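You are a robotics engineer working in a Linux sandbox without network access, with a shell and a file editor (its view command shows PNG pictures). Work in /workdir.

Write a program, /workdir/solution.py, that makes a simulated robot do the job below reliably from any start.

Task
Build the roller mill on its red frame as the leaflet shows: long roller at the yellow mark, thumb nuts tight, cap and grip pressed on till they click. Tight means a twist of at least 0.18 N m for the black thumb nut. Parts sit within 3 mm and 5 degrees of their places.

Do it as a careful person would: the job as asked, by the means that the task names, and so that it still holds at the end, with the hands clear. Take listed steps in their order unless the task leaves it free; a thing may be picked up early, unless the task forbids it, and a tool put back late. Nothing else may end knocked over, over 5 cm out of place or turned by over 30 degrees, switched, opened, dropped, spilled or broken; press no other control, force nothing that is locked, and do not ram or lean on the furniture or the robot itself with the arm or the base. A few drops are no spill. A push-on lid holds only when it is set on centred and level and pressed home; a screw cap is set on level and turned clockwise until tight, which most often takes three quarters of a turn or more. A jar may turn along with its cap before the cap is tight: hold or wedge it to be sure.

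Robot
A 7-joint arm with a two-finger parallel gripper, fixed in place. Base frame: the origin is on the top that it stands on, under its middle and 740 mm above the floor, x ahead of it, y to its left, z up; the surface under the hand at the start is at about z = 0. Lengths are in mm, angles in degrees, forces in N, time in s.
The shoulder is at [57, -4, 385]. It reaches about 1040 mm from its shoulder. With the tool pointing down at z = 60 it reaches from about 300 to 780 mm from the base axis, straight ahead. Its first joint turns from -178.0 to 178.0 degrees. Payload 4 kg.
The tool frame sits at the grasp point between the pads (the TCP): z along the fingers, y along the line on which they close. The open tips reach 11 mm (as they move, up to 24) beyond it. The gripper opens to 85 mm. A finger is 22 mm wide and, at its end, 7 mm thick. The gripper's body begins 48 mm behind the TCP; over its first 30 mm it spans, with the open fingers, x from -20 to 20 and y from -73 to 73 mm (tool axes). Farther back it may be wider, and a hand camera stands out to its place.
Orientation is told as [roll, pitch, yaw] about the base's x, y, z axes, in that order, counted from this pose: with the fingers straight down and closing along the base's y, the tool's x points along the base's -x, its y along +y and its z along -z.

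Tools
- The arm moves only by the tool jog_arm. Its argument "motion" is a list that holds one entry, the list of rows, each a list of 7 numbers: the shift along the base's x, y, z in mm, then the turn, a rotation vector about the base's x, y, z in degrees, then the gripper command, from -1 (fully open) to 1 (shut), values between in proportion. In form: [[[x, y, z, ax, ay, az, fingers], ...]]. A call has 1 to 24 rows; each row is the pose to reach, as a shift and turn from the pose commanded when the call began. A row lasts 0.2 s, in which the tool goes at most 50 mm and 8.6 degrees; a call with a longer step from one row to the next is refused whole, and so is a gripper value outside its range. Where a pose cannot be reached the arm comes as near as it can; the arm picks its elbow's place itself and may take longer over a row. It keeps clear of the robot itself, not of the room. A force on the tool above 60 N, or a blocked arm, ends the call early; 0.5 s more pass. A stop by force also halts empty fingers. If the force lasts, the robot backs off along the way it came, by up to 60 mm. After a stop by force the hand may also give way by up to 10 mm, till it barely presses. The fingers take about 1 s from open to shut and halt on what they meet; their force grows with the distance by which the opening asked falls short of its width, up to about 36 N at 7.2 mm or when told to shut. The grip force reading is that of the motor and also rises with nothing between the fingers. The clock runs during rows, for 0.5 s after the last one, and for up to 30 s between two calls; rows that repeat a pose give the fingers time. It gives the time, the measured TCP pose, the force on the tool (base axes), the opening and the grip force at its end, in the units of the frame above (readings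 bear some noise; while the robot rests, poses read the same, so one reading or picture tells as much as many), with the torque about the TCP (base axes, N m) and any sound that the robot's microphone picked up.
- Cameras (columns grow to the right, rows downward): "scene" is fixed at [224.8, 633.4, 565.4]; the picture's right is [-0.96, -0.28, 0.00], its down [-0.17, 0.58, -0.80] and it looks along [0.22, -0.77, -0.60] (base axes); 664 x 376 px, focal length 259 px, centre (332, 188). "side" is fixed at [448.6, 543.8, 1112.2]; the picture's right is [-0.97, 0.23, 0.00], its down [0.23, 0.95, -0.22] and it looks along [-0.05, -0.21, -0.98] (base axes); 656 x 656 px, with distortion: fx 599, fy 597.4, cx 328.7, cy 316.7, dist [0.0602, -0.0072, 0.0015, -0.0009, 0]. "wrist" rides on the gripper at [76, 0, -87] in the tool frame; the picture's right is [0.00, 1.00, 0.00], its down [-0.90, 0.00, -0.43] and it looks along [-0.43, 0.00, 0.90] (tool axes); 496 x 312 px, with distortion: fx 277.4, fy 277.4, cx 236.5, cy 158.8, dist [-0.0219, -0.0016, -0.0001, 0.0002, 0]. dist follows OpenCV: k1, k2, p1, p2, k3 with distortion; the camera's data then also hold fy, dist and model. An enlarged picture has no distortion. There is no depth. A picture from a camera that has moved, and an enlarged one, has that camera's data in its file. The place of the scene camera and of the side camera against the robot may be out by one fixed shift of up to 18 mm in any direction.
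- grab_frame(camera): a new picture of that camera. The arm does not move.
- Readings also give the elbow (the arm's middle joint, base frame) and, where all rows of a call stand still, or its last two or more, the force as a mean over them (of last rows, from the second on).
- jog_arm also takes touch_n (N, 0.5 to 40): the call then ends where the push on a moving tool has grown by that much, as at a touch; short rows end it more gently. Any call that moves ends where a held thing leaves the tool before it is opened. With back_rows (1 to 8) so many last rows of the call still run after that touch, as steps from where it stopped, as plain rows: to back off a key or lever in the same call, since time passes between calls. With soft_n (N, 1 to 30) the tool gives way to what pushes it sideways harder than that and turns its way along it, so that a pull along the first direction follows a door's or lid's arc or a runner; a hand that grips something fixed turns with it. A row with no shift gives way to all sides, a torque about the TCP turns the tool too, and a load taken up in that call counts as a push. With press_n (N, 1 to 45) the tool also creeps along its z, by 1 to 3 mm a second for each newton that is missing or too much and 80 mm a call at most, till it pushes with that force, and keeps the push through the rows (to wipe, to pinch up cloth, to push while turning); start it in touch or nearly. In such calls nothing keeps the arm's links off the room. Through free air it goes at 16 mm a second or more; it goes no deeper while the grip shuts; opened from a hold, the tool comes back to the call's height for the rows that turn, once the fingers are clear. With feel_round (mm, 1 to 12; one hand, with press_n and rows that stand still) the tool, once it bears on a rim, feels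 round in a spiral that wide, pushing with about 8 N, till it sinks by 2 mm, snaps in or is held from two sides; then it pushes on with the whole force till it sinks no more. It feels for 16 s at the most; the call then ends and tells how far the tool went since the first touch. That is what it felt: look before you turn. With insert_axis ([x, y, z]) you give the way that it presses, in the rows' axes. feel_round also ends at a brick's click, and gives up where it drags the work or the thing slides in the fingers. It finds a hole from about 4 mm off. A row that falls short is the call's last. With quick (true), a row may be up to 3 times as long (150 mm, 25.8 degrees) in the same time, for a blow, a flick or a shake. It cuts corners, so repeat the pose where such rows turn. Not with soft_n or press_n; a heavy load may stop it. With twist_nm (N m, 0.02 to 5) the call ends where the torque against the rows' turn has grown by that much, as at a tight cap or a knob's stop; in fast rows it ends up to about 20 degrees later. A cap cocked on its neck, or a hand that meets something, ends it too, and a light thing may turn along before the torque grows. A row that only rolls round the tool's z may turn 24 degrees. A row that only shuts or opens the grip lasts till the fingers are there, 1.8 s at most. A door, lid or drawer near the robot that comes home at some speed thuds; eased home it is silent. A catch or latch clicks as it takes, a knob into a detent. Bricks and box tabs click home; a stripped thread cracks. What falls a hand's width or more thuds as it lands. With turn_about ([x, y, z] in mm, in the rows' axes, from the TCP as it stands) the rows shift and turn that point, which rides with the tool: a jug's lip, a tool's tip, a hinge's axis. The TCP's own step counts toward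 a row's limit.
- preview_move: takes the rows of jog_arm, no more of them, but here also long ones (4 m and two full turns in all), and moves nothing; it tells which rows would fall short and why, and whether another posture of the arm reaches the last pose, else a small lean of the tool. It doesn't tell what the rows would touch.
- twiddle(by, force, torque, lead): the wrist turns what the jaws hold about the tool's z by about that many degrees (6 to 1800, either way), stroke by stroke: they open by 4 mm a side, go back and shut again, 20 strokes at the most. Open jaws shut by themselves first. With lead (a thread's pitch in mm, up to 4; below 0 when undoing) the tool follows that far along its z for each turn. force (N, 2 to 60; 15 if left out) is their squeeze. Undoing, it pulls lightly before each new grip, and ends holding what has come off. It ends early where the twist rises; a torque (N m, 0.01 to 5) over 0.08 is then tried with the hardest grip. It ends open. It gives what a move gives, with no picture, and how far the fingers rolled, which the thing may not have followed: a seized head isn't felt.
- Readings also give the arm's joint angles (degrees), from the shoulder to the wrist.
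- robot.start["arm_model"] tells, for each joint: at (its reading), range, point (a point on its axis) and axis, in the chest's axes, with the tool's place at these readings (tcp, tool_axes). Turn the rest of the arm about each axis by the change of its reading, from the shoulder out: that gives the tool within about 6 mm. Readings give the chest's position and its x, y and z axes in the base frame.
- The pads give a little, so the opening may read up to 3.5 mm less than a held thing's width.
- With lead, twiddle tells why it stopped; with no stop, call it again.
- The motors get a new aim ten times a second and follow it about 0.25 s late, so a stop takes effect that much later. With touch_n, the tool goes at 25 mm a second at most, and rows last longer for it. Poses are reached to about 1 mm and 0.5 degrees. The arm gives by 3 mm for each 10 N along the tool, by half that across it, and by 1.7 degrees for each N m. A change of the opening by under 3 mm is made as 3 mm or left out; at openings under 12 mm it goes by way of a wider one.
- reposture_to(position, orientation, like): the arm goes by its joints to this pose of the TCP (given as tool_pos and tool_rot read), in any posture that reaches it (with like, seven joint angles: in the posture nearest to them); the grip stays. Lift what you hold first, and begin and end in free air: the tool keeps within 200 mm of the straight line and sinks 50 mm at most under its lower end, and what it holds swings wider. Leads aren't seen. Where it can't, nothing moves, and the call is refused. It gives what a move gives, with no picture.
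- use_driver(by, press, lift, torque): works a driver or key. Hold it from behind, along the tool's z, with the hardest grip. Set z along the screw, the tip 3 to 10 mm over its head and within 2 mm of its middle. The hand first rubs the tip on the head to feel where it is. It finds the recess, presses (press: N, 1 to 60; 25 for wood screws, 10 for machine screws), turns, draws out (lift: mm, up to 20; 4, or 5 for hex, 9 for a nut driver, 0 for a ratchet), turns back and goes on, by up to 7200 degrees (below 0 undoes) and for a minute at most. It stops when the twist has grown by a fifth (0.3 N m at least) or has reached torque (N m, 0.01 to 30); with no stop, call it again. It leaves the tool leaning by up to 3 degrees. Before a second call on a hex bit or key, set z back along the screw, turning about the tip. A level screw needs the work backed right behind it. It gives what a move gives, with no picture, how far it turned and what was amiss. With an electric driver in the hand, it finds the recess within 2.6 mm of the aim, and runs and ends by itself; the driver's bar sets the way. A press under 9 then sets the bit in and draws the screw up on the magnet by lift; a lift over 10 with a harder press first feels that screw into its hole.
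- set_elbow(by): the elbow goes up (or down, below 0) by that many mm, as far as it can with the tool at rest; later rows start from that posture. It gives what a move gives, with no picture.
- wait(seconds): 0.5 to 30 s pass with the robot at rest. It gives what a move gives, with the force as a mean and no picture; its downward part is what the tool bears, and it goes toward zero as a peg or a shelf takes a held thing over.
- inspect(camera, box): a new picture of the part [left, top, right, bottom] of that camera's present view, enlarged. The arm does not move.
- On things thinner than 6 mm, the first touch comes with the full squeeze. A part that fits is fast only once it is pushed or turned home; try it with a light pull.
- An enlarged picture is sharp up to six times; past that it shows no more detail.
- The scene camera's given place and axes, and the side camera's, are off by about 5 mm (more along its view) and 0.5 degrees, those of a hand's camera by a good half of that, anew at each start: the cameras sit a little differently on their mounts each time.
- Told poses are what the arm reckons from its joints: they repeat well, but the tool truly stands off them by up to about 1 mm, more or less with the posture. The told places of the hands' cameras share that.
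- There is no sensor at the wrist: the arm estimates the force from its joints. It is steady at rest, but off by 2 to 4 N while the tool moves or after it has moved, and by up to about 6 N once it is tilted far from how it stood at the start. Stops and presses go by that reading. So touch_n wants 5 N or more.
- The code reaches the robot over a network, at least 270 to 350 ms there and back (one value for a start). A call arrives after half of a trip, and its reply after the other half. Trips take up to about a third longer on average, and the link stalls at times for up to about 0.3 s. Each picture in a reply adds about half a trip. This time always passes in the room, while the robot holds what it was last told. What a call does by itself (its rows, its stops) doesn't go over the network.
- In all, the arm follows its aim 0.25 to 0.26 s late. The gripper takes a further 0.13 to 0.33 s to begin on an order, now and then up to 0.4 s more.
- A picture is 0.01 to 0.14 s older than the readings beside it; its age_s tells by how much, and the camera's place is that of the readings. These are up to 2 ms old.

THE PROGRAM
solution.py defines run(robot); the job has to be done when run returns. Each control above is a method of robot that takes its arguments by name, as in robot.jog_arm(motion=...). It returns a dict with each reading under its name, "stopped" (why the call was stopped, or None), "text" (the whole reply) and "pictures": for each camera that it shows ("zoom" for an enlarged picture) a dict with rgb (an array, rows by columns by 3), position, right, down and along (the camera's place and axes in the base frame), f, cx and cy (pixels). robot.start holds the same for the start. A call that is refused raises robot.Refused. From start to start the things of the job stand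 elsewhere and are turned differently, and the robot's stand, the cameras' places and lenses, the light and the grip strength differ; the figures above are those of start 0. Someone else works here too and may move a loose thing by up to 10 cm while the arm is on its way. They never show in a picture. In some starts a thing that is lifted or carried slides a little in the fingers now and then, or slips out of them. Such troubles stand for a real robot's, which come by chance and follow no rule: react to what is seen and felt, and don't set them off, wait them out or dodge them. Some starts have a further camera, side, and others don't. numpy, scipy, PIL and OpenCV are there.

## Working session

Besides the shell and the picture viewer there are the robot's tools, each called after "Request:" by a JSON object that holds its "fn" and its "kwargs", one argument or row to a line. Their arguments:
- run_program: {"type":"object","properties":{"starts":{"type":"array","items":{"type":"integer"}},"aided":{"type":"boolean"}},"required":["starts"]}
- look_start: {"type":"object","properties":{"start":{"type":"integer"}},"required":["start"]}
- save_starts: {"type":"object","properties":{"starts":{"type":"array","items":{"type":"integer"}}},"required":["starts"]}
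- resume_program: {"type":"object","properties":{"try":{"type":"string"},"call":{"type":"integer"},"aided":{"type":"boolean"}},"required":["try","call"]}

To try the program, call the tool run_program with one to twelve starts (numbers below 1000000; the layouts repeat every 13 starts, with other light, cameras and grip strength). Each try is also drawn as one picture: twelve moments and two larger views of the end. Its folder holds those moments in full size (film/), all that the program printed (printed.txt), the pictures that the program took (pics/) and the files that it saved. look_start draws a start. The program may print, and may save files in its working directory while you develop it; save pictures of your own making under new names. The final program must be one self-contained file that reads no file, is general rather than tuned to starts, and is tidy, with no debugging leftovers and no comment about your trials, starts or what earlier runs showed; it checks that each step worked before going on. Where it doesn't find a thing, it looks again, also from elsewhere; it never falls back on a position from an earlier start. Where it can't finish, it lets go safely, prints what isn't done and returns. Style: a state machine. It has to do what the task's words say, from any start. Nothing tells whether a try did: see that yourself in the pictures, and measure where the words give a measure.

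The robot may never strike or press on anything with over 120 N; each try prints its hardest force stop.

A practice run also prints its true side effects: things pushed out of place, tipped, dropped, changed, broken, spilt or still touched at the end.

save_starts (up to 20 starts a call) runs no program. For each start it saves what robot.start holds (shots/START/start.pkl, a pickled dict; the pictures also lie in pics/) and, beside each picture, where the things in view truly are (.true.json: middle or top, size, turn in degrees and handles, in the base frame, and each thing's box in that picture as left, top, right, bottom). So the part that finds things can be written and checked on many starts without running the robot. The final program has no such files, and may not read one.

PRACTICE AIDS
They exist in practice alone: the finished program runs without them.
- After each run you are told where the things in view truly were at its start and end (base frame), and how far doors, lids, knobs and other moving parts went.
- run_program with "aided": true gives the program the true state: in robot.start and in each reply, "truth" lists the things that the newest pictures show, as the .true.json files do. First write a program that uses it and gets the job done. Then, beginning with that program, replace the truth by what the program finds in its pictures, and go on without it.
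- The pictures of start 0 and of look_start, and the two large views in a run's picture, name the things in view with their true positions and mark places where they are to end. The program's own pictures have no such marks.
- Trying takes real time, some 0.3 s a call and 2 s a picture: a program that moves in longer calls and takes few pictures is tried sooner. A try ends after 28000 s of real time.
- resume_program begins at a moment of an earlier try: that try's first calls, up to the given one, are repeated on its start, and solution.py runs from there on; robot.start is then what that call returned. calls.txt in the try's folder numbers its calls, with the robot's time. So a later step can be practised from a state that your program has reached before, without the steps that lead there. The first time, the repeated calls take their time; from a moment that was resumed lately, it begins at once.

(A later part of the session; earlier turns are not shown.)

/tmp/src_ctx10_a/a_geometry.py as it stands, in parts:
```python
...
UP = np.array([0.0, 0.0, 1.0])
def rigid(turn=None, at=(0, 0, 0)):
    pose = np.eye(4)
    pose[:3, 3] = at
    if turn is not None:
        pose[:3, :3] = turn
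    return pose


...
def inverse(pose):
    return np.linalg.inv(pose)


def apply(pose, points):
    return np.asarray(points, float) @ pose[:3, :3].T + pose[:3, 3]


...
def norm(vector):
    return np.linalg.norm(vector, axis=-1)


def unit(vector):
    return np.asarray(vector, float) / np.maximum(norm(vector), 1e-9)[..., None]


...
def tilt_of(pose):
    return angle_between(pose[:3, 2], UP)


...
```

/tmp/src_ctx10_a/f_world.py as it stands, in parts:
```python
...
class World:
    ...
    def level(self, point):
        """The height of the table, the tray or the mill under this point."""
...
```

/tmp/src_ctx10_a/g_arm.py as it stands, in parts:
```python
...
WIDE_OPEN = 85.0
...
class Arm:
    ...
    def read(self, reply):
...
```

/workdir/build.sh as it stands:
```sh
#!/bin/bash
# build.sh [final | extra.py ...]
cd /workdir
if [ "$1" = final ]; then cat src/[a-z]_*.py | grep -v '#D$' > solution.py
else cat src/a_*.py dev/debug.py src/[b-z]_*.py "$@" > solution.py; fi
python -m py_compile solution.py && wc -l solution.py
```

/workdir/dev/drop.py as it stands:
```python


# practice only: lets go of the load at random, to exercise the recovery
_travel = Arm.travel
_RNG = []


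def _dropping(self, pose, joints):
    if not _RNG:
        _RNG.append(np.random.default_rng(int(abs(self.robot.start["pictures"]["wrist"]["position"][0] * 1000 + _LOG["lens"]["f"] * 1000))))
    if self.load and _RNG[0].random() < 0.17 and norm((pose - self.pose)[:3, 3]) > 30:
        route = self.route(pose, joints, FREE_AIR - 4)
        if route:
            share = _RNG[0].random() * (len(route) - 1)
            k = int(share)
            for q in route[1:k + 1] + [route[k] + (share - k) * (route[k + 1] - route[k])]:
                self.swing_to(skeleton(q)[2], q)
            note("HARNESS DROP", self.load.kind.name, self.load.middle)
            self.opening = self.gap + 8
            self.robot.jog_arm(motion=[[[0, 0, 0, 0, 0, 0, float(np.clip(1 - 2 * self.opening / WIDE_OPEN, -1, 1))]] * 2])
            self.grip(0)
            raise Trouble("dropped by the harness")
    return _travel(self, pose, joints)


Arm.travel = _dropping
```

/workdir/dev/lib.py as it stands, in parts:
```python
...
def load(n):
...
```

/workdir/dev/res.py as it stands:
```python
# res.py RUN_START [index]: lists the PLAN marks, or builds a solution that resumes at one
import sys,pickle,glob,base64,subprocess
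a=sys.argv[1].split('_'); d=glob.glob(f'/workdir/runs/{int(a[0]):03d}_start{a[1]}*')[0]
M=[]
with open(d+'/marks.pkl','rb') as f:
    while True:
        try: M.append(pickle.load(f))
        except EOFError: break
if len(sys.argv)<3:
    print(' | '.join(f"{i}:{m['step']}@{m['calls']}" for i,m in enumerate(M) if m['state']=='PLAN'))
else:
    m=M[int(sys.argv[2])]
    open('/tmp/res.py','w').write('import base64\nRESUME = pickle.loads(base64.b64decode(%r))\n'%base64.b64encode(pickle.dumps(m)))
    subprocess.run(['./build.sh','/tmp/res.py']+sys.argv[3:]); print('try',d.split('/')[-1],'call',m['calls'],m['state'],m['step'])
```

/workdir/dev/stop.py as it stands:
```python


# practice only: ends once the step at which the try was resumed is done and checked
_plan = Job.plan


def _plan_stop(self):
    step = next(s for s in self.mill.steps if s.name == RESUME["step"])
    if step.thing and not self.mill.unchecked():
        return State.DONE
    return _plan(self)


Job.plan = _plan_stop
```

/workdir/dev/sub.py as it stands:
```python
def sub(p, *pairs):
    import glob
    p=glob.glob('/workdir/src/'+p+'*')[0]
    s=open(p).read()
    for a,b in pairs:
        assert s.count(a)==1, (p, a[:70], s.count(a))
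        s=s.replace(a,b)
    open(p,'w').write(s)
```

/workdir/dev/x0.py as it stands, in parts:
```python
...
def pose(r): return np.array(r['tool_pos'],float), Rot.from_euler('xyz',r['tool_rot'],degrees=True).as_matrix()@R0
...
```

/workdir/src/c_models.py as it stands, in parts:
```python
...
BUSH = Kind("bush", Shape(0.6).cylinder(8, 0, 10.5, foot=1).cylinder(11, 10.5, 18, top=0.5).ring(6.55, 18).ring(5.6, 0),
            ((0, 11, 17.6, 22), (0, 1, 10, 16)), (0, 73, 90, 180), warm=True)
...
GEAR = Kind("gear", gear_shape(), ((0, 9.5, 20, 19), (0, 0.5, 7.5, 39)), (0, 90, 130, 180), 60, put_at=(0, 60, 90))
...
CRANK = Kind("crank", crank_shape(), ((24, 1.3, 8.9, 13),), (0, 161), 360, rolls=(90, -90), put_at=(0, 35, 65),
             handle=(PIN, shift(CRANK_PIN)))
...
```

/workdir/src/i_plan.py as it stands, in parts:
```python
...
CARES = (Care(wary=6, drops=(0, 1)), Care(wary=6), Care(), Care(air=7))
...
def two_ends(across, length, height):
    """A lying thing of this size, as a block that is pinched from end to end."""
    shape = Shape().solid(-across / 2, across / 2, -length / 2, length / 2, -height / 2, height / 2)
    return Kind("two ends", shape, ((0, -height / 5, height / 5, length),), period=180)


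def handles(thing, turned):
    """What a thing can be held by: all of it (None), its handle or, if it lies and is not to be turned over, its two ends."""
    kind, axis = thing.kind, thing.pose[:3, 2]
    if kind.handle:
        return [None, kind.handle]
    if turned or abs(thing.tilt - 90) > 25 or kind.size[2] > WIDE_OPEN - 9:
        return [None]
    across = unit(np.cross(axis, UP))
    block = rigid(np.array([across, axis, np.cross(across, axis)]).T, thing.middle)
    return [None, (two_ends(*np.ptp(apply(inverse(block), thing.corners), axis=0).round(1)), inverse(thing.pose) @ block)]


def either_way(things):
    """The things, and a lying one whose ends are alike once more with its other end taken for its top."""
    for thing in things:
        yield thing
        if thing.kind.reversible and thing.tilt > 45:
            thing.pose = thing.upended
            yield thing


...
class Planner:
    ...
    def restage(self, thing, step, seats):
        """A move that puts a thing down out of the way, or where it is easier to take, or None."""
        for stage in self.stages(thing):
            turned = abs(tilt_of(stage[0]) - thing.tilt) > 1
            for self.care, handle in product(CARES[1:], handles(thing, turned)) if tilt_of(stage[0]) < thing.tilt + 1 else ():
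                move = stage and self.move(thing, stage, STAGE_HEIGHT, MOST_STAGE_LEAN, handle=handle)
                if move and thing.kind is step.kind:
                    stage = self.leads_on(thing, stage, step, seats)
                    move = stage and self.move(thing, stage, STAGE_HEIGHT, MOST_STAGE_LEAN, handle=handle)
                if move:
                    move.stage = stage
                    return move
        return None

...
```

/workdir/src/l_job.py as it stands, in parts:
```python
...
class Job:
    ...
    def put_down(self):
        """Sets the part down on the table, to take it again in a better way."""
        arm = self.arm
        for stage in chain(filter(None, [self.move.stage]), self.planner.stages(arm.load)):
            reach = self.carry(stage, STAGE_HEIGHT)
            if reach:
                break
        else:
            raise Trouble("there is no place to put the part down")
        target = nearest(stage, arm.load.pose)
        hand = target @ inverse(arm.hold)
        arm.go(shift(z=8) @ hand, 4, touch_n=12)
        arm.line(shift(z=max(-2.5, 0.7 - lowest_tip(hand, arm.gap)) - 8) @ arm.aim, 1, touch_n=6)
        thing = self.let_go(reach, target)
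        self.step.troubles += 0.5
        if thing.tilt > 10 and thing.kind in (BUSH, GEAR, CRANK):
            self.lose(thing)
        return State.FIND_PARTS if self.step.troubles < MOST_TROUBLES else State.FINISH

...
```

```bash
cd /workdir; export OMP_NUM_THREADS=1; python - <<'E'
exec(open('dev/sub.py').read())
s=open('src/i_plan.py').read()
i=s.index("def handles(thing, turned):"); j=s.index("def either_way(")
s=s[:i]+'''def handles(thing, turned, level):
    """What a thing can be held by: all of it (None), its handle or, if it is not upright nor to be turned over, its two ends."""
    kind, axis, slope = thing.kind, thing.pose[:3, 2], abs(thing.tilt - 90)
    if kind.handle:
        return [None, kind.handle]
    if turned or slope > 80:
        return [None]
    across, skin = unit(np.cross(axis, UP)), apply(thing.pose, kind.shape.skin)
    along = axis if slope < 25 else np.cross(UP, across)
    axes = np.array([across, along, np.cross(across, along)]).T
    points = skin[skin[:, 2] > level + 1] @ axes
    size = np.ptp(points, axis=0)
    block = two_ends(*size.round(1)), inverse(thing.pose) @ rigid(axes, axes @ (points.min(0) + size / 2))
    return [None, block] if size[1] < WIDE_OPEN - 9 else [None]


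'''+s[j:]
open('src/i_plan.py','w').write(s)
sub('i_', ('''            turned = abs(tilt_of(stage[0]) - thing.tilt) > 1
            for self.care, handle in product(CARES[1:], handles(thing, turned)) if tilt_of(stage[0]) < thing.tilt + 1 else ():
''','''            turn = tilt_of(stage[0]) - thing.tilt
            for self.care, handle in product(CARES[1:], handles(thing, turn < -1, self.world.level(thing.middle))) if turn < 1 else ():
'''), ('"""A lying thing of this size, as a block that is pinched from end to end."""','"""A thing of this size, as a block that is pinched from end to end."""'))
sub('l_', ("if thing.tilt > 10 and thing.kind in (BUSH, GEAR, CRANK):","if thing.tilt > 10 and (thing.kind in (BUSH, GEAR, CRANK) or abs(thing.tilt - 90) > 10):"))
s=open('dev/res.py').read()
s=s.replace("if len(sys.argv)<3:","""k=0; ref=0
for l in open(d+'/log.txt'):
    if 'REFUSED' in l: ref+=1
    if '] STATE' in l and k<len(M): M[k]['calls']-=ref; k+=1
if len(sys.argv)<3:""")
open('dev/res.py','w').write(s)
E
./build.sh; python dev/z1.py 33_56 "[7]"; python dev/res.py 33_56 7 dev/stop.py
```

```text
2497 solution.py
7 bush at the marked side [(array([503.5, 184.8,   9. ]), 0), (array([505.9, 453.5,   8.9]), 0), (array([353.4, 487.6,   9. ]), 0), (array([356.8, 272.6,  33.1]), 34)]
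   bush stage [359.18 274.18  58.01] lean 8 out [ 0.  0. 36.] 21.2 s
2513 solution.py
try 033_start56 call 335 PLAN bush at the marked side
```

Request:
{"fn": "resume_program", "kwargs": {
  "try": "033_start56",
  "call": 335
}}

```text
start 56: the program ran to its end; ended at 1107 s after 100 calls; force stops 0; side effects: none; picture: runs/035_start56/film.png
truly, at the start (base frame, mm): bronze bush middle [354.0, 487.0, 9.0], turned -174.0 degrees; bronze bush middle [503.0, 184.0, 9.0], turned 57.0 degrees; long drive roller middle [665.0, 167.0, 69.0], turned 113.0 degrees; roller washer middle [653.0, 375.0, 39.0], turned -178.0 degrees; spacer tube middle [708.0, 377.0, 65.0], turned -178.0 degrees; cheek panel middle [712.0, 262.0, 65.0], turned -178.0 degrees; roller gear middle [1.0, 286.0, 10.0], turned -157.0 degrees; bronze bush middle [506.0, 452.0, 9.0], turned -130.0 degrees; bronze bush middle [417.0, 126.0, 9.0], turned -139.0 degrees; short idler roller middle [568.0, 132.0, 60.0], turned 22.0 degrees; roller washer middle [655.0, 320.0, 39.0], turned -178.0 degrees; spacer tube middle [710.0, 322.0, 65.0], turned -178.0 degrees; cheek panel middle [662.0, 260.0, 65.0], turned -178.0 degrees; roller gear middle [173.0, 353.0, 10.0], turned 4.0 degrees; bearing plate middle [177.0, 119.0, 6.0], turned -178.0 degrees; crank arm middle [54.0, 429.0, 18.0], turned 97.0 degrees
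truly, at the end (base frame, mm): bronze bush middle [354.0, 487.0, 9.0], turned -174.0 degrees; bronze bush middle [503.0, 184.0, 9.0], turned 57.0 degrees; long drive roller middle [665.0, 167.0, 69.0], turned 113.0 degrees; roller washer middle [653.0, 375.0, 39.0], turned -178.0 degrees; spacer tube middle [708.0, 377.0, 65.0], turned -178.0 degrees; cheek panel middle [712.0, 262.0, 65.0], turned -178.0 degrees; roller gear middle [1.0, 286.0, 10.0], turned -157.0 degrees; bronze bush middle [506.0, 452.0, 9.0], turned -130.0 degrees; bronze bush middle [357.0, 270.0, 29.0], turned 174.0 degrees; short idler roller middle [568.0, 132.0, 60.0], turned 22.0 degrees; roller washer middle [655.0, 320.0, 39.0], turned -178.0 degrees; spacer tube middle [710.0, 322.0, 65.0], turned -178.0 degrees; cheek panel middle [662.0, 260.0, 65.0], turned -178.0 degrees; roller gear middle [173.0, 353.0, 10.0], turned 4.0 degrees; bearing plate middle [177.0, 119.0, 6.0], turned -178.0 degrees; crank arm middle [54.0, 429.0, 18.0], turned 97.0 degrees
bush at the marked side: the bush is no longer there
Not done: bush at the other side, cheek panel at the marked side, cheek panel at the other side, long roller, short roller, washer on the long roller, washer on the short roller, spacer tube at the marked side, spacer tube at the other side, bearing plate, upper bush on the long roller, upper bush on the short roller, thumb nut at the marked side, thumb nut at the other side, gear on the long roller, gear on the short roller, crank, grip, cap
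```

```bash
cd /workdir; grep -v " read \|travel\|no route" runs/035_start56/log.txt | cut -c1-180 | head -50
```

```text
[282] STATE PLAN bush at the marked side
[302]   plan bush [356.77 272.58  33.12] tilt 34.35 lean 7.5 stage Care(wary=6, room=0.8, air=18.0, drops=(0, 1, 2.5, 4))
[302] STATE TAKE bush at the marked side
[314]   refit 0 bush match 0.19 by [ 8.73 -5.66 -0.  ] [ 0.   -0.    0.96]
[314] TROUBLE the bush is no longer there 
[314] STATE RECOVER bush at the marked side
[314] STATE FIND_PARTS bush at the marked side
[323]   identify None [221.34 300.52  10.  ] []
[336]   identify None [ 584.68 -154.37   10.  ] []
[367]   mill 10 match 0.71 off home [0.13 0.2  0.18] -0.01
[367]   seat search 11 0.14 [ 0.01  0.21 -0.38]
[377]   identify None [221.56 305.23  10.  ] []
[383]   identify None [ 587.72 -151.25   10.  ] []
[393]   identify 19 [355.2  203.71  10.  ] [('bush', 0, 0.64), ('bush', 90, 0.25), ('bush', 90, 0.21), ('bush', 180, 0.2)]
[398]   second look 19 20 bush [362.38 251.89  38.96] tilt 0.0 score 0.65 from 0.64
[398] found bush [362.38 251.89  38.96] 0.0 0.65 
[398] STATE PLAN bush at the marked side
[400]   plan bush [362.38 251.89  38.96] tilt 0.0 lean 0.0 direct Care(wary=6, room=0.8, air=18.0, drops=(0, 1))
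[400] STATE TAKE bush at the marked side
[407]   upended 0.21 as it is 0.52
[407]   refit 21 bush match 0.52 by [0.48 0.74 0.01] [ 0. -0. -0.]
[413]   load 22 bush match 0.62 by [ 0.08 -0.    0.07] [-0.09  0.12  0.  ] gap 22.1 F -0.9
[413] STATE FIT bush at the marked side
[416]   load 23 bush match 0.56 by [ 0.15 -0.02 -0.37] [ 0.17 -0.39  0.  ] gap 22.1 F 0.4
[417]   mill 24 match 0.75 off home [0.44 0.26 0.07] -0.12
[418]   sight 25 frame match 0.73 by [0.05 0.   0.  ] 0.0
[420]     settle [-0.93 -0.16 -0.15] [-0.27 -0.04 -0.02]
[421]     settle [0.37 0.44 0.05] [ 0.19  0.18 -0.02]
[424]   lowered to [-0.47  0.04  0.75] above 1 F [ 0.4 -2.2  1.5]
[426] STATE CHECK bush at the marked side
[427]   check 27 bush match 0.52 by [-0.42 -0.22  0.5 ] [ 0.01 -0.   -0.  ]
[427] STATE PLAN bush at the marked side
```

```bash
cd /workdir; python dev/res.py 33_53 28 dev/stop.py
```

```text
2513 solution.py
try 033_start53 call 424 FIND_PARTS cheek panel at the other side
```

Request:
{"fn": "resume_program", "kwargs": {
  "try": "033_start53",
  "call": 424
}}

```text
start 53: the program ran to its end; ended at 1265 s after 101 calls; force stops 0; side effects: none; picture: runs/036_start53/film.png
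truly, at the start (base frame, mm): bronze bush middle [644.0, 418.0, 9.0], turned -129.0 degrees; bronze bush middle [641.0, 83.0, 9.0], turned 56.0 degrees; long drive roller middle [735.0, 135.0, 69.0], turned 125.0 degrees; roller washer middle [683.0, 337.0, 39.0], turned 178.0 degrees; spacer tube middle [738.0, 335.0, 65.0], turned 178.0 degrees; cheek panel middle [733.0, 220.0, 65.0], turned 178.0 degrees; roller gear middle [415.0, 386.0, 10.0], turned 25.0 degrees; bronze bush middle [383.0, 103.0, 9.0], turned -61.0 degrees; bronze bush middle [483.0, 129.0, 9.0], turned -26.0 degrees; short idler roller middle [595.0, 133.0, 60.0], turned 35.0 degrees; roller washer middle [680.0, 282.0, 39.0], turned 178.0 degrees; spacer tube middle [735.0, 280.0, 65.0], turned 178.0 degrees; cheek panel middle [683.0, 222.0, 65.0], turned 178.0 degrees; roller gear middle [63.0, 306.0, 10.0], turned -3.0 degrees; bearing plate middle [249.0, 103.0, 6.0], turned 164.0 degrees; crank arm middle [175.0, 251.0, 18.0], turned -61.0 degrees
truly, at the end (base frame, mm): bronze bush middle [644.0, 418.0, 9.0], turned -129.0 degrees; bronze bush middle [641.0, 83.0, 9.0], turned 56.0 degrees; long drive roller middle [735.0, 135.0, 69.0], turned 125.0 degrees; roller washer middle [683.0, 337.0, 39.0], turned 178.0 degrees; spacer tube middle [738.0, 335.0, 65.0], turned 178.0 degrees; cheek panel middle [349.0, 220.0, 67.0], turned 0.0 degrees; roller gear middle [415.0, 386.0, 10.0], turned 25.0 degrees; bronze bush middle [372.0, 220.0, 29.0], turned -170.0 degrees; bronze bush middle [407.0, 220.0, 29.0], turned 1.0 degrees; short idler roller middle [595.0, 133.0, 60.0], turned 35.0 degrees; roller washer middle [680.0, 282.0, 39.0], turned 178.0 degrees; spacer tube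 middle [735.0, 280.0, 65.0], turned 178.0 degrees; cheek panel middle [432.0, 220.0, 67.0], turned 180.0 degrees; roller gear middle [63.0, 306.0, 10.0], turned -3.0 degrees; bearing plate middle [249.0, 103.0, 6.0], turned 164.0 degrees; crank arm middle [175.0, 251.0, 18.0], turned -61.0 degrees
cheek panel at the other side: the part slipped out of the fingers
cheek panel at the other side: the fingers did not close on the part
cheek panel at the other side: the part slipped out of the fingers
Not done: long roller, short roller, washer on the long roller, washer on the short roller, spacer tube at the marked side, spacer tube at the other side, bearing plate, upper bush on the long roller, upper bush on the short roller, thumb nut at the marked side, thumb nut at the other side, gear on the long roller, gear on the short roller, crank, grip, cap
```

```bash
cd /workdir; grep -v "travel\|no route" runs/036_start53/log.txt | cut -c1-180 | head -100 | awk '!/ read /|| NR<14 || /stopped/'
```

```text
[370]    read 1015.4 [357.2 227.  159.3] F [ 0.2 -0.5  0.5] gap 0.0  
[370] STATE FIND_PARTS bush at the marked side
[371]    read 1018.4 [356.9 226.9 159.8] F [-1.2 -0.2 -0.2] gap 85.2  
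[372]    read 1021.7 [534.  259.1 238.5] F [-1.5 -0.6 -1. ] gap 85.2  
[373]    read 1024.7 [650.5 283.3 382.4] F [ 0.2 -0.6 -0.5] gap 85.2  
[373]    read 1026.0 [650.5 283.3 382.3] F [ 0.2 -0.6 -0.2] gap 85.2  
[373]   refit 0 tray match 0.91 by [ 0.06 -0.07  0.02] [-0.   -0.   -0.06]
[374]    read 1029.5 [514.6 279.3 392.3] F [ 0.6 -0.2  0.3] gap 85.2  
[375]    read 1032.1 [349.9 227.6 357.4] F [ 2.4  0.9 -0.8] gap 85.2  
[375]    read 1033.5 [350.2 227.6 357.3] F [ 2.5  0.9 -0.7] gap 85.2  
[378]   identify 2 [326.46 350.24  10.  ] [('cheek panel', 90, 0.75), ('cheek panel', 90, 0.75), ('cheek panel', 90, 0.35), ('cheek panel', 0, 0.19), ('cheek panel', 0, 0.18)]
[378] found cheek panel [311.82 348.66   2.74] 90.0 0.75 
[378] STATE PLAN bush at the marked side
[380]   mill 3 match 0.7 off home [ 0.09  0.08 -0.1 ] 0.05
[380] STATE CHECK bush at the marked side
[381]   check 4 cheek panel match 0.75 by [-0.14 -0.3  -0.1 ] [ 0.07 -0.07  0.33]
[381] STATE PLAN bush at the marked side
[398]   plan cheek panel [311.82 348.66   2.74] tilt 90.0 lean 0.0 stage Care(wary=0.0, room=0.8, air=18.0, drops=(0, 1, 2.5, 4))
[398] STATE TAKE cheek panel at the other side
[407]   refit 5 cheek panel match 0.78 by [ 0.03  0.46 -0.1 ] [ 0.   -0.    0.08]
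[409]    read 1073.2 [315.4 352.8  28.8] F [-0.4  0.3  1. ] gap 0.0 stopped in row 1: the held thing left the tool; the commanded pose is now the measured one stopped in row 1: the
[409] TROUBLE the part slipped out of the fingers 
[409] STATE RECOVER cheek panel at the other side
[411] STATE FIND_PARTS cheek panel at the other side
[411] STATE PLAN cheek panel at the other side
[424]   plan cheek panel [311.86 349.12   2.65] tilt 90.0 lean 0.0 stage Care(wary=0.0, room=0.8, air=18.0, drops=(0, 1, 2.5, 4))
[424] STATE TAKE cheek panel at the other side
[433]   refit 6 cheek panel match 0.78 by [ 5.85 -0.63 -0.13] [ 0.   -0.    0.11]
[438] TROUBLE the fingers did not close on the part 
[438] STATE RECOVER cheek panel at the other side
[443]    read 1112.0 [317.9 348.   36.2] F [-0.6  0.  -0.6] gap 0.0 stopped in row 3: the held thing left the tool; the commanded pose is now the measured one stopped in row 3: the
[443] TROUBLE the part slipped out of the fingers 
[443] STATE RECOVER cheek panel at the other side
[445] STATE FIND_PARTS cheek panel at the other side
[449]   refit 7 tray match 0.92 by [-0.2   0.48  0.03] [-0.    0.    0.03]
[454]   identify 9 [341.67 342.03  10.  ] [('cheek panel', 90, 0.69), ('cheek panel', 90, 0.68), ('cheek panel', 90, 0.22), ('cheek panel', 0, 0.14), ('cheek panel', 0, 0.14)]
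[456]   identify 10 [292.39 338.01  10.  ] [('cheek panel', 90, 0.69), ('cheek panel', 90, 0.69), ('cheek panel', 90, 0.16), ('cheek panel', 0, 0.14), ('cheek panel', 0, 0.12)]
[456] found cheek panel [328.21 342.58   2.29] 90.0 0.69 
[456] STATE PLAN cheek panel at the other side
[459]   mill 11 match 0.74 off home [0.28 0.38 0.  ] -0.03
[459] STATE CHECK cheek panel at the other side
[460]   check 12 cheek panel match 0.71 by [-0.18 -0.06 -0.2 ] [ 0.08  0.05 -0.31]
[460] STATE PLAN cheek panel at the other side
[472]   plan cheek panel [328.21 342.58   2.29] tilt 90.0 lean 0.0 stage Care(wary=0.0, room=0.8, air=18.0, drops=(0, 1, 2.5, 4))
[472] STATE TAKE cheek panel at the other side
[480]   refit 13 cheek panel match 0.86 by [-0.72 -0.53 -0.04] [-0.   -0.   -0.51]
[486]   load 14 cheek panel match 0.9 by [0.28 0.   0.37] [0.06 0.15 0.23] gap 49.9 F -0.8
[486] STATE PUT_DOWN cheek panel at the other side
[490]   load 15 cheek panel match 0.87 by [-0.01 -0.03  0.01] [ 0.03 -0.04 -0.  ] gap 49.9 F -0.9
[496] STATE FIND_PARTS cheek panel at the other side
[496] STATE PLAN cheek panel at the other side
[496]   plan cheek panel [170.83 383.69   2.4 ] tilt 90.0 lean 60.0 direct Care(wary=6, room=0.8, air=18.0, drops=(0, 1))
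[496] STATE TAKE cheek panel at the other side
```

```bash
cd /workdir; grep -v "travel\|no route" runs/036_start53/log.txt | cut -c1-150 | sed -n '24,58p'; grep -v "travel\|no route" runs/036_start53/log.txt | cut -c1-150 | sed -n '72,86p;100,125p'
```

```text
[406]    read 1065.0 [312.5 348.4  67.1] F [ 0.3 -1.8 -0.2] gap 85.2  
[407]   refit 5 cheek panel match 0.78 by [ 0.03  0.46 -0.1 ] [ 0.   -0.    0.08]
[407]    read 1066.8 [312.1 349.4  67.4] F [ 1.1 -0.7 -0.3] gap 85.2  
[408]    read 1070.3 [312.1 348.9  19.3] F [ 0.8 -1.3 -0.2] gap 85.2  
[409]    read 1073.2 [315.4 352.8  28.8] F [-0.4  0.3  1. ] gap 0.0 stopped in row 1: the held thing left the tool; the commanded pose is now the meas
[409] TROUBLE the part slipped out of the fingers 
[409] STATE RECOVER cheek panel at the other side
[410]    read 1074.6 [315.2 352.6  28.8] F [-0.3  0.5  0.7] gap 0.0  
[411]    read 1076.8 [315.  352.5  53.2] F [ 1.4  0.2 -1.1] gap 0.0  
[411] STATE FIND_PARTS cheek panel at the other side
[411] STATE PLAN cheek panel at the other side
[424]   plan cheek panel [311.86 349.12   2.65] tilt 90.0 lean 0.0 stage Care(wary=0.0, room=0.8, air=18.0, drops=(0, 1, 2.5, 4))
[424] STATE TAKE cheek panel at the other side
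[431]    read 1092.6 [314.9 352.2  52.7] F [ 1.3  0.4 -1.1] gap 84.9  
[432]    read 1093.8 [312.1 348.9  67.1] F [ 0.3  1.7 -0.6] gap 84.9  
[432]    read 1095.2 [312.1 349.   67.2] F [ 0.8  1.4 -0.5] gap 84.9  
[433]   refit 6 cheek panel match 0.78 by [ 5.85 -0.63 -0.13] [ 0.   -0.    0.11]
[434]    read 1097.2 [318.5 348.8  67. ] F [-1.3 -0.5  0.3] gap 84.9  
[435]    read 1100.7 [317.8 348.6  18.4] F [-0.2 -0.2  0.6] gap 84.9  
[438]    read 1104.5 [319.7 351.9  28.6] F [-2.3 -0.3 18.5] gap 0.0  
[438] TROUBLE the fingers did not close on the part 
[438] STATE RECOVER cheek panel at the other side
[439]    read 1105.8 [319.7 351.9  28.6] F [-2.3 -0.3 18.6] gap 0.0  
[440]    read 1106.9 [319.6 351.7  28.7] F [-0.9  1.   6.9] gap 0.0  
[441]    read 1108.3 [319.6 351.7  28.7] F [-0.8  1.   7. ] gap 0.0  
[442]    read 1109.4 [318.8 350.   28.7] F [-2.3  0.9  2.6] gap 0.0  
[442]    read 1110.8 [318.8 350.   28.7] F [-2.4  0.9  2.7] gap 0.0  
[443]    read 1112.0 [317.9 348.   36.2] F [-0.6  0.  -0.6] gap 0.0 stopped in row 3: the held thing left the tool; the commanded pose is now the meas
[443] TROUBLE the part slipped out of the fingers 
[443] STATE RECOVER cheek panel at the other side
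[443]    read 1113.3 [317.9 347.9  36.2] F [-0.6 -0.1 -0.8] gap 0.0  
[444]    read 1119.0 [317.8 348.2 130.3] F [ 0.4 -0.8 -0.8] gap 0.0  
[445]    read 1120.9 [318.2 348.3 150.2] F [-1.7  0.4 -1.3] gap 0.0  
[445] STATE FIND_PARTS cheek panel at the other side
[446]    read 1123.8 [318.  348.2 149.7] F [-1.5  0.5 -1.5] gap 85.2  
[459]   mill 11 match 0.74 off home [0.28 0.38 0.  ] -0.03
[459] STATE CHECK cheek panel at the other side
[460]   check 12 cheek panel match 0.71 by [-0.18 -0.06 -0.2 ] [ 0.08  0.05 -0.31]
[460] STATE PLAN cheek panel at the other side
[472]   plan cheek panel [328.21 342.58   2.29] tilt 90.0 lean 0.0 stage Care(wary=0.0, room=0.8, air=18.0, drops=(0, 1, 2.5, 4))
[472] STATE TAKE cheek panel at the other side
[477]    read 1160.2 [433.9 223.9 206.2] F [0.3 2.1 1. ] gap 63.2  
[479]    read 1166.8 [340.3 335.6  71.1] F [-0.9 -0.7  0.9] gap 63.2  
[480]    read 1168.1 [340.4 335.6  71.3] F [-0.8 -0.7  1. ] gap 63.2  
[480]   refit 13 cheek panel match 0.86 by [-0.72 -0.53 -0.04] [-0.   -0.   -0.51]
[480]    read 1169.8 [339.7 335.2  71.3] F [-0.9  0.1  1.5] gap 63.2  
[482]    read 1173.2 [339.4 335.3  22.6] F [-0.5  0.6  1.4] gap 63.2  
[482]    read 1175.5 [339.4 335.2  22.8] F [-0.5  0.5  1.6] gap 49.9  
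[485]    read 1178.7 [369.4 334.9  53. ] F [-1.2 -0.3 -0.8] gap 49.9  
[485]    read 1180.0 [369.1 334.8  52.7] F [-1.3 -0.4 -0.8] gap 49.9  
[496] STATE TAKE cheek panel at the other side
[497]    read 1197.6 [184.3 383.8  53.1] F [ 0.3 -0.6 -1.5] gap 63.2  
[501]    read 1204.8 [173.4 350.9  57.6] F [-3.6  0.6  0.2] gap 63.2  
[504]    read 1211.1 [206.1 352.5 155.3] F [-1.7  0.8 -0.5] gap 63.2  
[505]    read 1212.9 [237.5 383.7  45.5] F [-2.  -0.5  1.6] gap 63.2  
[506]    read 1214.2 [237.9 383.6  46. ] F [-2.4 -0.7  1.4] gap 63.2  
[506]   refit 16 cheek panel match 0.89 by [-0.36  0.85  0.08] [0.   0.   0.04]
[507]    read 1215.8 [237.4 384.6  46. ] F [-2.8 -1.7  0.2] gap 63.2  
[508]    read 1219.3 [195.8 384.6  21.7] F [-0.8  0.3  0.6] gap 63.2  
[510]    read 1221.5 [196.3 384.6  21.9] F [-0.7  0.4  0.9] gap 49.9  
[512]    read 1223.7 [195.8 384.8  46.1] F [-1.2  1.5 -0.9] gap 49.9  
[513]    read 1225.1 [195.6 384.7  45.7] F [-1.2  1.5 -0.9] gap 49.9  
[514]   load 17 cheek panel match 0.79 by [ 0.27 -0.03  0.03] [ 0.14 -1.31  0.11] gap 49.9 F -0.9
[514] STATE FIT cheek panel at the other side
[516]    read 1227.6 [196.6 384.2  70.1] F [-2.5 -0.3 -0.6] gap 49.9  
[522]    read 1238.5 [379.5 229.4 165.8] F [-1.7  0.7  0.2] gap 49.9  
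[523]    read 1239.7 [367.2 220.6 140.3] F [-0.5  0.4  0.2] gap 49.9  
[524]    read 1241.1 [367.4 220.7 140.4] F [-0.4  0.5  0.2] gap 49.9  
[524]   load 18 cheek panel match 0.81 by [-0.1   0.08 -0.2 ] [ 0.13  0.41 -0.05] gap 49.9 F 0.2
[525]   mill 19 match 0.83 off home [ 0.61  0.14 -0.03] 0.04
[526]   sight 20 frame match 0.61 by [-0.06 -0.02  0.  ] -0.0
[527]    read 1245.4 [366.8 220.5 108.5] F [-0.9  0.7  0.8] gap 49.9  
[528]    read 1246.8 [366.8 220.5 108.8] F [-0.9  0.8  0.8] gap 49.9  
[528]     settle [ 0.17 -0.19 -0.11] [-0.02  0.01  0.04]
[528]     settle [ 0.17 -0.19 -0.11] [-0.02  0.01  0.04]
[531]    read 1249.8 [367.7 220.3 103.8] F [-1.2 -0.4  1. ] gap 49.9 stopped in row 8: the force on the tool changed by as much as was asked; the comm
```

```bash
cd /workdir; export OMP_NUM_THREADS=1; python - <<'E'
exec(open('dev/sub.py').read())
sub('i_', ("((0, -height / 5, height / 5, length),)", "((0, max(-height / 2, -height / 5 - 2), height / 5, length),)"))
s=open('dev/drop.py').read()
s=s.replace("_RNG = []","_RNG = []\n_DONE = {}")
s=s.replace("if self.load and _RNG[0].random() < 0.17 and norm((pose - self.pose)[:3, 3]) > 30:",
 "if self.load and _DONE.get(self.load.kind, 0) < 1 and _RNG[0].random() < 0.36 and norm((pose - self.pose)[:3, 3]) > 30:\n        _DONE[self.load.kind] = 1")
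s=s.replace("share = _RNG[0].random() * (len(route) - 1)","share = _RNG[0].random() * 0.92 * (len(route) - 1)")
open('dev/drop.py','w').write(s)
E
./build.sh dev/drop.py
```

```text
2525 solution.py
```

Request:
{"fn": "run_program", "kwargs": {
  "starts": [58,59,60,61,62,63]
}}

```text
start 58: the program ran to its end; ended at 3605 s after 1448 calls; force stops 0; side effects: none; picture: runs/037_start58/film.png
truly, at the start (base frame, mm): bronze bush middle [514.0, 427.0, 10.0], turned 12.0 degrees; bronze bush middle [519.0, 322.0, 9.0], turned 130.0 degrees; long drive roller middle [621.0, 95.0, 69.0], turned -161.0 degrees; roller washer middle [729.0, 309.0, 39.0], turned 165.0 degrees; spacer tube middle [782.0, 294.0, 65.0], turned 165.0 degrees; cheek panel middle [752.0, 183.0, 65.0], turned 165.0 degrees; roller gear middle [479.0, 384.0, 10.0], turned 106.0 degrees; bronze bush middle [688.0, 110.0, 9.0], turned 96.0 degrees; bronze bush middle [489.0, 133.0, 9.0], turned -124.0 degrees; short idler roller middle [588.0, 91.0, 16.0], turned -11.0 degrees; roller washer middle [715.0, 256.0, 39.0], turned 165.0 degrees; spacer tube middle [768.0, 241.0, 65.0], turned 165.0 degrees; cheek panel middle [704.0, 197.0, 65.0], turned 165.0 degrees; roller gear middle [251.0, 291.0, 10.0], turned 96.0 degrees; bearing plate middle [183.0, 128.0, 6.0], turned -6.0 degrees; crank arm middle [85.0, 272.0, 18.0], turned 65.0 degrees
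truly, at the end (base frame, mm): bronze bush middle [373.0, 220.0, 115.0], turned -85.0 degrees; bronze bush middle [373.0, 220.0, 29.0], turned 83.0 degrees; long drive roller middle [407.0, 219.0, 93.0], turned -116.0 degrees; roller washer middle [374.0, 219.0, 101.0], turned 35.0 degrees; spacer tube middle [324.0, 220.0, 67.0], turned -46.0 degrees; cheek panel middle [432.0, 220.0, 67.0], turned 180.0 degrees; roller gear middle [407.0, 220.0, 134.0], turned 70.0 degrees; bronze bush middle [407.0, 220.0, 115.0], turned 144.0 degrees; bronze bush middle [407.0, 220.0, 29.0], turned -94.0 degrees; short idler roller middle [373.0, 220.0, 84.0], turned 24.0 degrees; roller washer middle [407.0, 220.0, 101.0], turned 170.0 degrees; spacer tube middle [456.0, 220.0, 67.0], turned 135.0 degrees; cheek panel middle [349.0, 220.0, 67.0], turned 0.0 degrees; roller gear middle [373.0, 220.0, 134.0], turned -148.0 degrees; bearing plate middle [390.0, 220.0, 110.0], turned 0.0 degrees; crank arm middle [423.0, 250.0, 161.0], turned 62.0 degrees
cheek panel at the marked side: dropped by the harness
cheek panel at the other side: the cheek panel is no longer there
washer on the short roller: dropped by the harness
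washer on the short roller: the part slipped out of the fingers
upper bush on the long roller: dropped by the harness
thumb nut at the other side: dropped by the harness
crank: the part slipped out of the fingers
grip: the part slipped out of the fingers
grip: dropped by the harness
The mill is built.

start 59: the program ran to its end; ended at 4387 s after 1892 calls; force stops 0; side effects: none; picture: runs/037_start59/film.png
truly, at the start (base frame, mm): bronze bush middle [365.0, 373.0, 9.0], turned 88.0 degrees; bronze bush middle [536.0, 294.0, 9.0], turned 145.0 degrees; long drive roller middle [656.0, 167.0, 69.0], turned 33.0 degrees; roller washer middle [696.0, 374.0, 39.0], turned 176.0 degrees; spacer tube middle [751.0, 370.0, 65.0], turned 176.0 degrees; cheek panel middle [743.0, 255.0, 65.0], turned 176.0 degrees; roller gear middle [161.0, 403.0, 10.0], turned -103.0 degrees; bronze bush middle [751.0, 176.0, 9.0], turned 20.0 degrees; bronze bush middle [774.0, 460.0, 9.0], turned -94.0 degrees; short idler roller middle [577.0, 166.0, 60.0], turned 13.0 degrees; roller washer middle [692.0, 319.0, 39.0], turned 176.0 degrees; spacer tube middle [747.0, 315.0, 65.0], turned 176.0 degrees; cheek panel middle [693.0, 259.0, 65.0], turned 176.0 degrees; roller gear middle [-61.0, 326.0, 10.0], turned -62.0 degrees; bearing plate middle [90.0, 301.0, 6.0], turned -170.0 degrees; crank arm middle [408.0, 425.0, 18.0], turned 70.0 degrees
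truly, at the end (base frame, mm): bronze bush middle [365.0, 373.0, 9.0], turned 88.0 degrees; bronze bush middle [536.0, 294.0, 9.0], turned 145.0 degrees; long drive roller middle [406.0, 270.0, 93.0], turned 63.0 degrees; roller washer middle [373.0, 270.0, 101.0], turned 158.0 degrees; spacer tube middle [456.0, 270.0, 67.0], turned 134.0 degrees; cheek panel middle [432.0, 270.0, 67.0], turned -180.0 degrees; roller gear middle [161.0, 403.0, 10.0], turned -103.0 degrees; bronze bush middle [406.0, 270.0, 29.0], turned 50.0 degrees; bronze bush middle [373.0, 269.0, 29.0], turned 101.0 degrees; short idler roller middle [373.0, 269.0, 84.0], turned 54.0 degrees; roller washer middle [406.0, 270.0, 101.0], turned -176.0 degrees; spacer tube middle [497.0, 388.0, 37.0], turned -18.0 degrees; cheek panel middle [348.0, 270.0, 67.0], turned 0.0 degrees; roller gear middle [-61.0, 326.0, 10.0], turned -62.0 degrees; bearing plate middle [90.0, 301.0, 6.0], turned -170.0 degrees; crank arm middle [445.0, 378.0, 18.0], turned 20.0 degrees
bush at the other side: the arm was stopped on its way
cheek panel at the marked side: dropped by the harness
cheek panel at the marked side: the cheek panel at the marked side does not sit in its place
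short roller: dropped by the harness
short roller: the cheek panel at the other side does not sit in its place
cheek panel at the other side: the cheek panel at the other side does not sit in its place
spacer tube at the marked side: dropped by the harness
spacer tube at the other side: the fingers did not close on the part
spacer tube at the other side: the spacer tube is no longer there
spacer tube at the other side: the spacer tube is no longer there
spacer tube at the other side: the spacer tube is no longer there
spacer tube at the other side: there is no spacer tube that the hand can take
spacer tube at the other side: the fingers did not close on the part
spacer tube at the other side: the spacer tube is no longer there
spacer tube at the other side: the spacer tube is no longer there
Not done: spacer tube at the other side, bearing plate, upper bush on the long roller, upper bush on the short roller, thumb nut at the marked side, thumb nut at the other side, gear on the long roller, gear on the short roller, crank, grip, cap

start 60: the program ran to its end; ended at 4258 s after 1604 calls; force stops 0; side effects: mm nut b on the floor; picture: runs/037_start60/film.png
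truly, at the start (base frame, mm): bronze bush middle [330.0, 303.0, 9.0], turned -8.0 degrees; bronze bush middle [424.0, 333.0, 9.0], turned -113.0 degrees; long drive roller middle [618.0, 95.0, 69.0], turned -173.0 degrees; roller washer middle [669.0, 299.0, 39.0], turned -178.0 degrees; spacer tube middle [724.0, 301.0, 65.0], turned -178.0 degrees; cheek panel middle [728.0, 186.0, 65.0], turned -178.0 degrees; roller gear middle [468.0, 109.0, 10.0], turned 57.0 degrees; bronze bush middle [796.0, 338.0, 9.0], turned 12.0 degrees; bronze bush middle [640.0, 381.0, 9.0], turned 89.0 degrees; short idler roller middle [553.0, 90.0, 60.0], turned 94.0 degrees; roller washer middle [671.0, 244.0, 39.0], turned -178.0 degrees; spacer tube middle [726.0, 246.0, 65.0], turned -178.0 degrees; cheek panel middle [678.0, 185.0, 65.0], turned -178.0 degrees; roller gear middle [187.0, 291.0, 10.0], turned 146.0 degrees; bearing plate middle [-72.0, 307.0, 6.0], turned 1.0 degrees; crank arm middle [278.0, 88.0, 18.0], turned -64.0 degrees
truly, at the end (base frame, mm): bronze bush middle [357.0, 220.0, 29.0], turned -125.0 degrees; bronze bush middle [323.0, 220.0, 29.0], turned -172.0 degrees; long drive roller middle [357.0, 220.0, 93.0], turned 131.0 degrees; roller washer middle [324.0, 220.0, 101.0], turned -176.0 degrees; spacer tube middle [274.0, 220.0, 67.0], turned 136.0 degrees; cheek panel middle [299.0, 220.0, 67.0], turned 180.0 degrees; roller gear middle [468.0, 109.0, 10.0], turned 57.0 degrees; bronze bush middle [357.0, 220.0, 115.0], turned 113.0 degrees; bronze bush middle [323.0, 220.0, 115.0], turned -97.0 degrees; short idler roller middle [324.0, 220.0, 84.0], turned 124.0 degrees; roller washer middle [357.0, 220.0, 101.0], turned 177.0 degrees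; spacer tube middle [406.0, 220.0, 67.0], turned -167.0 degrees; cheek panel middle [381.0, 220.0, 67.0], turned 180.0 degrees; roller gear middle [187.0, 291.0, 10.0], turned 146.0 degrees; bearing plate middle [340.0, 220.0, 110.0], turned 180.0 degrees; crank arm middle [278.0, 88.0, 18.0], turned -64.0 degrees
long roller: dropped by the harness
long roller: the hand was stopped on its way
long roller: the hand was stopped on its way
long roller: the hand was stopped on its way
long roller: the hand was stopped on its way
long roller: the long roller is no longer there
spacer tube at the other side: dropped by the harness
upper bush on the long roller: dropped by the harness
thumb nut at the other side: dropped by the harness
thumb nut at the other side: the part slipped out of the fingers
thumb nut at the other side: the nut did not run down and tighten
thumb nut at the other side: there is no thumb nut that the hand can take
thumb nut at the other side: there is no thumb nut that the hand can take
thumb nut at the other side: there is no thumb nut that the hand can take
Not done: thumb nut at the other side, gear on the long roller, gear on the short roller, crank, grip, cap

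start 61: the program ran to its end; ended at 4313 s after 1811 calls; force stops 0; side effects: mm nut a on the floor; picture: runs/037_start61/film.png
truly, at the start (base frame, mm): bronze bush middle [469.0, 25.0, 9.0], turned -119.0 degrees; bronze bush middle [602.0, 24.0, 9.0], turned 139.0 degrees; long drive roller middle [559.0, -35.0, 69.0], turned 7.0 degrees; roller washer middle [736.0, 259.0, 39.0], turned 179.0 degrees; spacer tube middle [791.0, 258.0, 65.0], turned 179.0 degrees; cheek panel middle [790.0, 143.0, 65.0], turned 179.0 degrees; roller gear middle [381.0, 294.0, 10.0], turned 136.0 degrees; bronze bush middle [457.0, 231.0, 9.0], turned -175.0 degrees; bronze bush middle [392.0, 25.0, 9.0], turned -110.0 degrees; short idler roller middle [519.0, 33.0, 16.0], turned -179.0 degrees; roller washer middle [736.0, 204.0, 39.0], turned 179.0 degrees; spacer tube middle [791.0, 203.0, 65.0], turned 179.0 degrees; cheek panel middle [740.0, 144.0, 65.0], turned 179.0 degrees; roller gear middle [192.0, 241.0, 10.0], turned -110.0 degrees; bearing plate middle [230.0, -14.0, 6.0], turned -176.0 degrees; crank arm middle [150.0, 132.0, 18.0], turned -135.0 degrees
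truly, at the end (base frame, mm): bronze bush middle [373.0, 120.0, 115.0], turned 68.0 degrees; bronze bush middle [407.0, 120.0, 115.0], turned 177.0 degrees; long drive roller middle [407.0, 120.0, 93.0], turned 37.0 degrees; roller washer middle [373.0, 119.0, 101.0], turned -179.0 degrees; spacer tube middle [324.0, 120.0, 67.0], turned 159.0 degrees; cheek panel middle [349.0, 120.0, 67.0], turned 0.0 degrees; roller gear middle [381.0, 294.0, 10.0], turned 136.0 degrees; bronze bush middle [373.0, 120.0, 29.0], turned 159.0 degrees; bronze bush middle [407.0, 120.0, 29.0], turned 145.0 degrees; short idler roller middle [373.0, 120.0, 84.0], turned 136.0 degrees; roller washer middle [406.0, 120.0, 101.0], turned 177.0 degrees; spacer tube middle [456.0, 120.0, 67.0], turned 150.0 degrees; cheek panel middle [431.0, 120.0, 67.0], turned 180.0 degrees; roller gear middle [192.0, 241.0, 10.0], turned -110.0 degrees; bearing plate middle [389.0, 120.0, 110.0], turned 179.0 degrees; crank arm middle [150.0, 132.0, 18.0], turned -135.0 degrees
bush at the other side: dropped by the harness
short roller: dropped by the harness
washer on the long roller: dropped by the harness
spacer tube at the other side: the part slipped out of the fingers
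bearing plate: dropped by the harness
bearing plate: the cheek panel at the other side does not sit in its place
thumb nut at the marked side: dropped by the harness
thumb nut at the other side: there is no thumb nut that the hand can take
thumb nut at the other side: there is no thumb nut that the hand can take
thumb nut at the other side: there is no thumb nut that the hand can take
thumb nut at the other side: there is no thumb nut that the hand can take
Not done: thumb nut at the other side, gear on the long roller, gear on the short roller, crank, grip, cap

start 62: the program ran to its end; ended at 2784 s after 1150 calls; force stops 0; side effects: none; picture: runs/037_start62/film.png
truly, at the start (base frame, mm): bronze bush middle [618.0, 422.0, 9.0], turned -87.0 degrees; bronze bush middle [520.0, 278.0, 9.0], turned -110.0 degrees; long drive roller middle [561.0, 136.0, 69.0], turned -65.0 degrees; roller washer middle [714.0, 333.0, 39.0], turned 171.0 degrees; spacer tube middle [768.0, 324.0, 65.0], turned 171.0 degrees; cheek panel middle [750.0, 210.0, 65.0], turned 171.0 degrees; roller gear middle [304.0, 343.0, 10.0], turned 22.0 degrees; bronze bush middle [508.0, 82.0, 9.0], turned 90.0 degrees; bronze bush middle [627.0, 85.0, 9.0], turned -97.0 degrees; short idler roller middle [497.0, 191.0, 74.0], turned 167.0 degrees; roller washer middle [705.0, 278.0, 39.0], turned 171.0 degrees; spacer tube middle [759.0, 270.0, 65.0], turned 171.0 degrees; cheek panel middle [700.0, 218.0, 65.0], turned 171.0 degrees; roller gear middle [235.0, 112.0, 10.0], turned 150.0 degrees; bearing plate middle [386.0, 97.0, 6.0], turned 178.0 degrees; crank arm middle [169.0, 206.0, 18.0], turned -156.0 degrees
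truly, at the end (base frame, mm): bronze bush middle [372.0, 220.0, 115.0], turned -67.0 degrees; bronze bush middle [407.0, 220.0, 29.0], turned -147.0 degrees; long drive roller middle [407.0, 220.0, 93.0], turned -1.0 degrees; roller washer middle [373.0, 220.0, 101.0], turned -59.0 degrees; spacer tube middle [324.0, 220.0, 67.0], turned 119.0 degrees; cheek panel middle [349.0, 220.0, 67.0], turned 180.0 degrees; roller gear middle [407.0, 220.0, 134.0], turned -4.0 degrees; bronze bush middle [372.0, 220.0, 29.0], turned -12.0 degrees; bronze bush middle [407.0, 220.0, 115.0], turned -75.0 degrees; short idler roller middle [373.0, 220.0, 84.0], turned 162.0 degrees; roller washer middle [407.0, 221.0, 101.0], turned 179.0 degrees; spacer tube middle [456.0, 220.0, 67.0], turned 134.0 degrees; cheek panel middle [432.0, 220.0, 67.0], turned -180.0 degrees; roller gear middle [373.0, 220.0, 134.0], turned -130.0 degrees; bearing plate middle [389.0, 220.0, 110.0], turned 180.0 degrees; crank arm middle [425.0, 249.0, 161.0], turned 58.0 degrees
bush at the other side: dropped by the harness
long roller: dropped by the harness
washer on the short roller: dropped by the harness
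washer on the short roller: the part slipped out of the fingers
bearing plate: dropped by the harness
bearing plate: the bearing plate is no longer there
gear on the short roller: dropped by the harness
crank: dropped by the harness
crank: the crank is no longer there
grip: dropped by the harness
grip: the part slipped out of the fingers
The mill is built.

start 63: the program ran to its end; ended at 6175 s after 2436 calls; force stops 0; side effects: none; picture: runs/037_start63/film.png
truly, at the start (base frame, mm): bronze bush middle [327.0, 362.0, 9.0], turned 122.0 degrees; bronze bush middle [385.0, 357.0, 9.0], turned 94.0 degrees; long drive roller middle [725.0, 117.0, 69.0], turned 34.0 degrees; roller washer middle [715.0, 322.0, 39.0], turned 180.0 degrees; spacer tube middle [770.0, 322.0, 65.0], turned 180.0 degrees; cheek panel middle [770.0, 207.0, 65.0], turned 180.0 degrees; roller gear middle [393.0, 106.0, 10.0], turned -42.0 degrees; bronze bush middle [513.0, 148.0, 9.0], turned -172.0 degrees; bronze bush middle [610.0, 409.0, 9.0], turned 26.0 degrees; short idler roller middle [643.0, 121.0, 60.0], turned -158.0 degrees; roller washer middle [715.0, 267.0, 39.0], turned 180.0 degrees; spacer tube middle [770.0, 267.0, 65.0], turned 180.0 degrees; cheek panel middle [720.0, 207.0, 65.0], turned 180.0 degrees; roller gear middle [219.0, 308.0, 10.0], turned 3.0 degrees; bearing plate middle [238.0, 127.0, 6.0], turned 112.0 degrees; crank arm middle [-21.0, 377.0, 18.0], turned -69.0 degrees
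truly, at the end (base frame, mm): 
bush at the marked side: dropped by the harness
cheek panel at the other side: dropped by the harness
cheek panel at the other side: dropped by the harness
cheek panel at the other side: the fingers did not close on the part
cheek panel at the other side: the part slipped out of the fingers
long roller: dropped by the harness
long roller: there is no long roller that the hand can take
long roller: there is no long roller that the hand can take
long roller: there is no long roller that the hand can take
long roller: there is no long roller that the hand can take
Not done: long roller, short roller, washer on the long roller, washer on the short roller, spacer tube at the marked side, spacer tube at the other side, bearing plate, upper bush on the long roller, upper bush on the short roller, thumb nut at the marked side, thumb nut at the other side, gear on the long roller, gear on the short roller, crank, grip, cap
```

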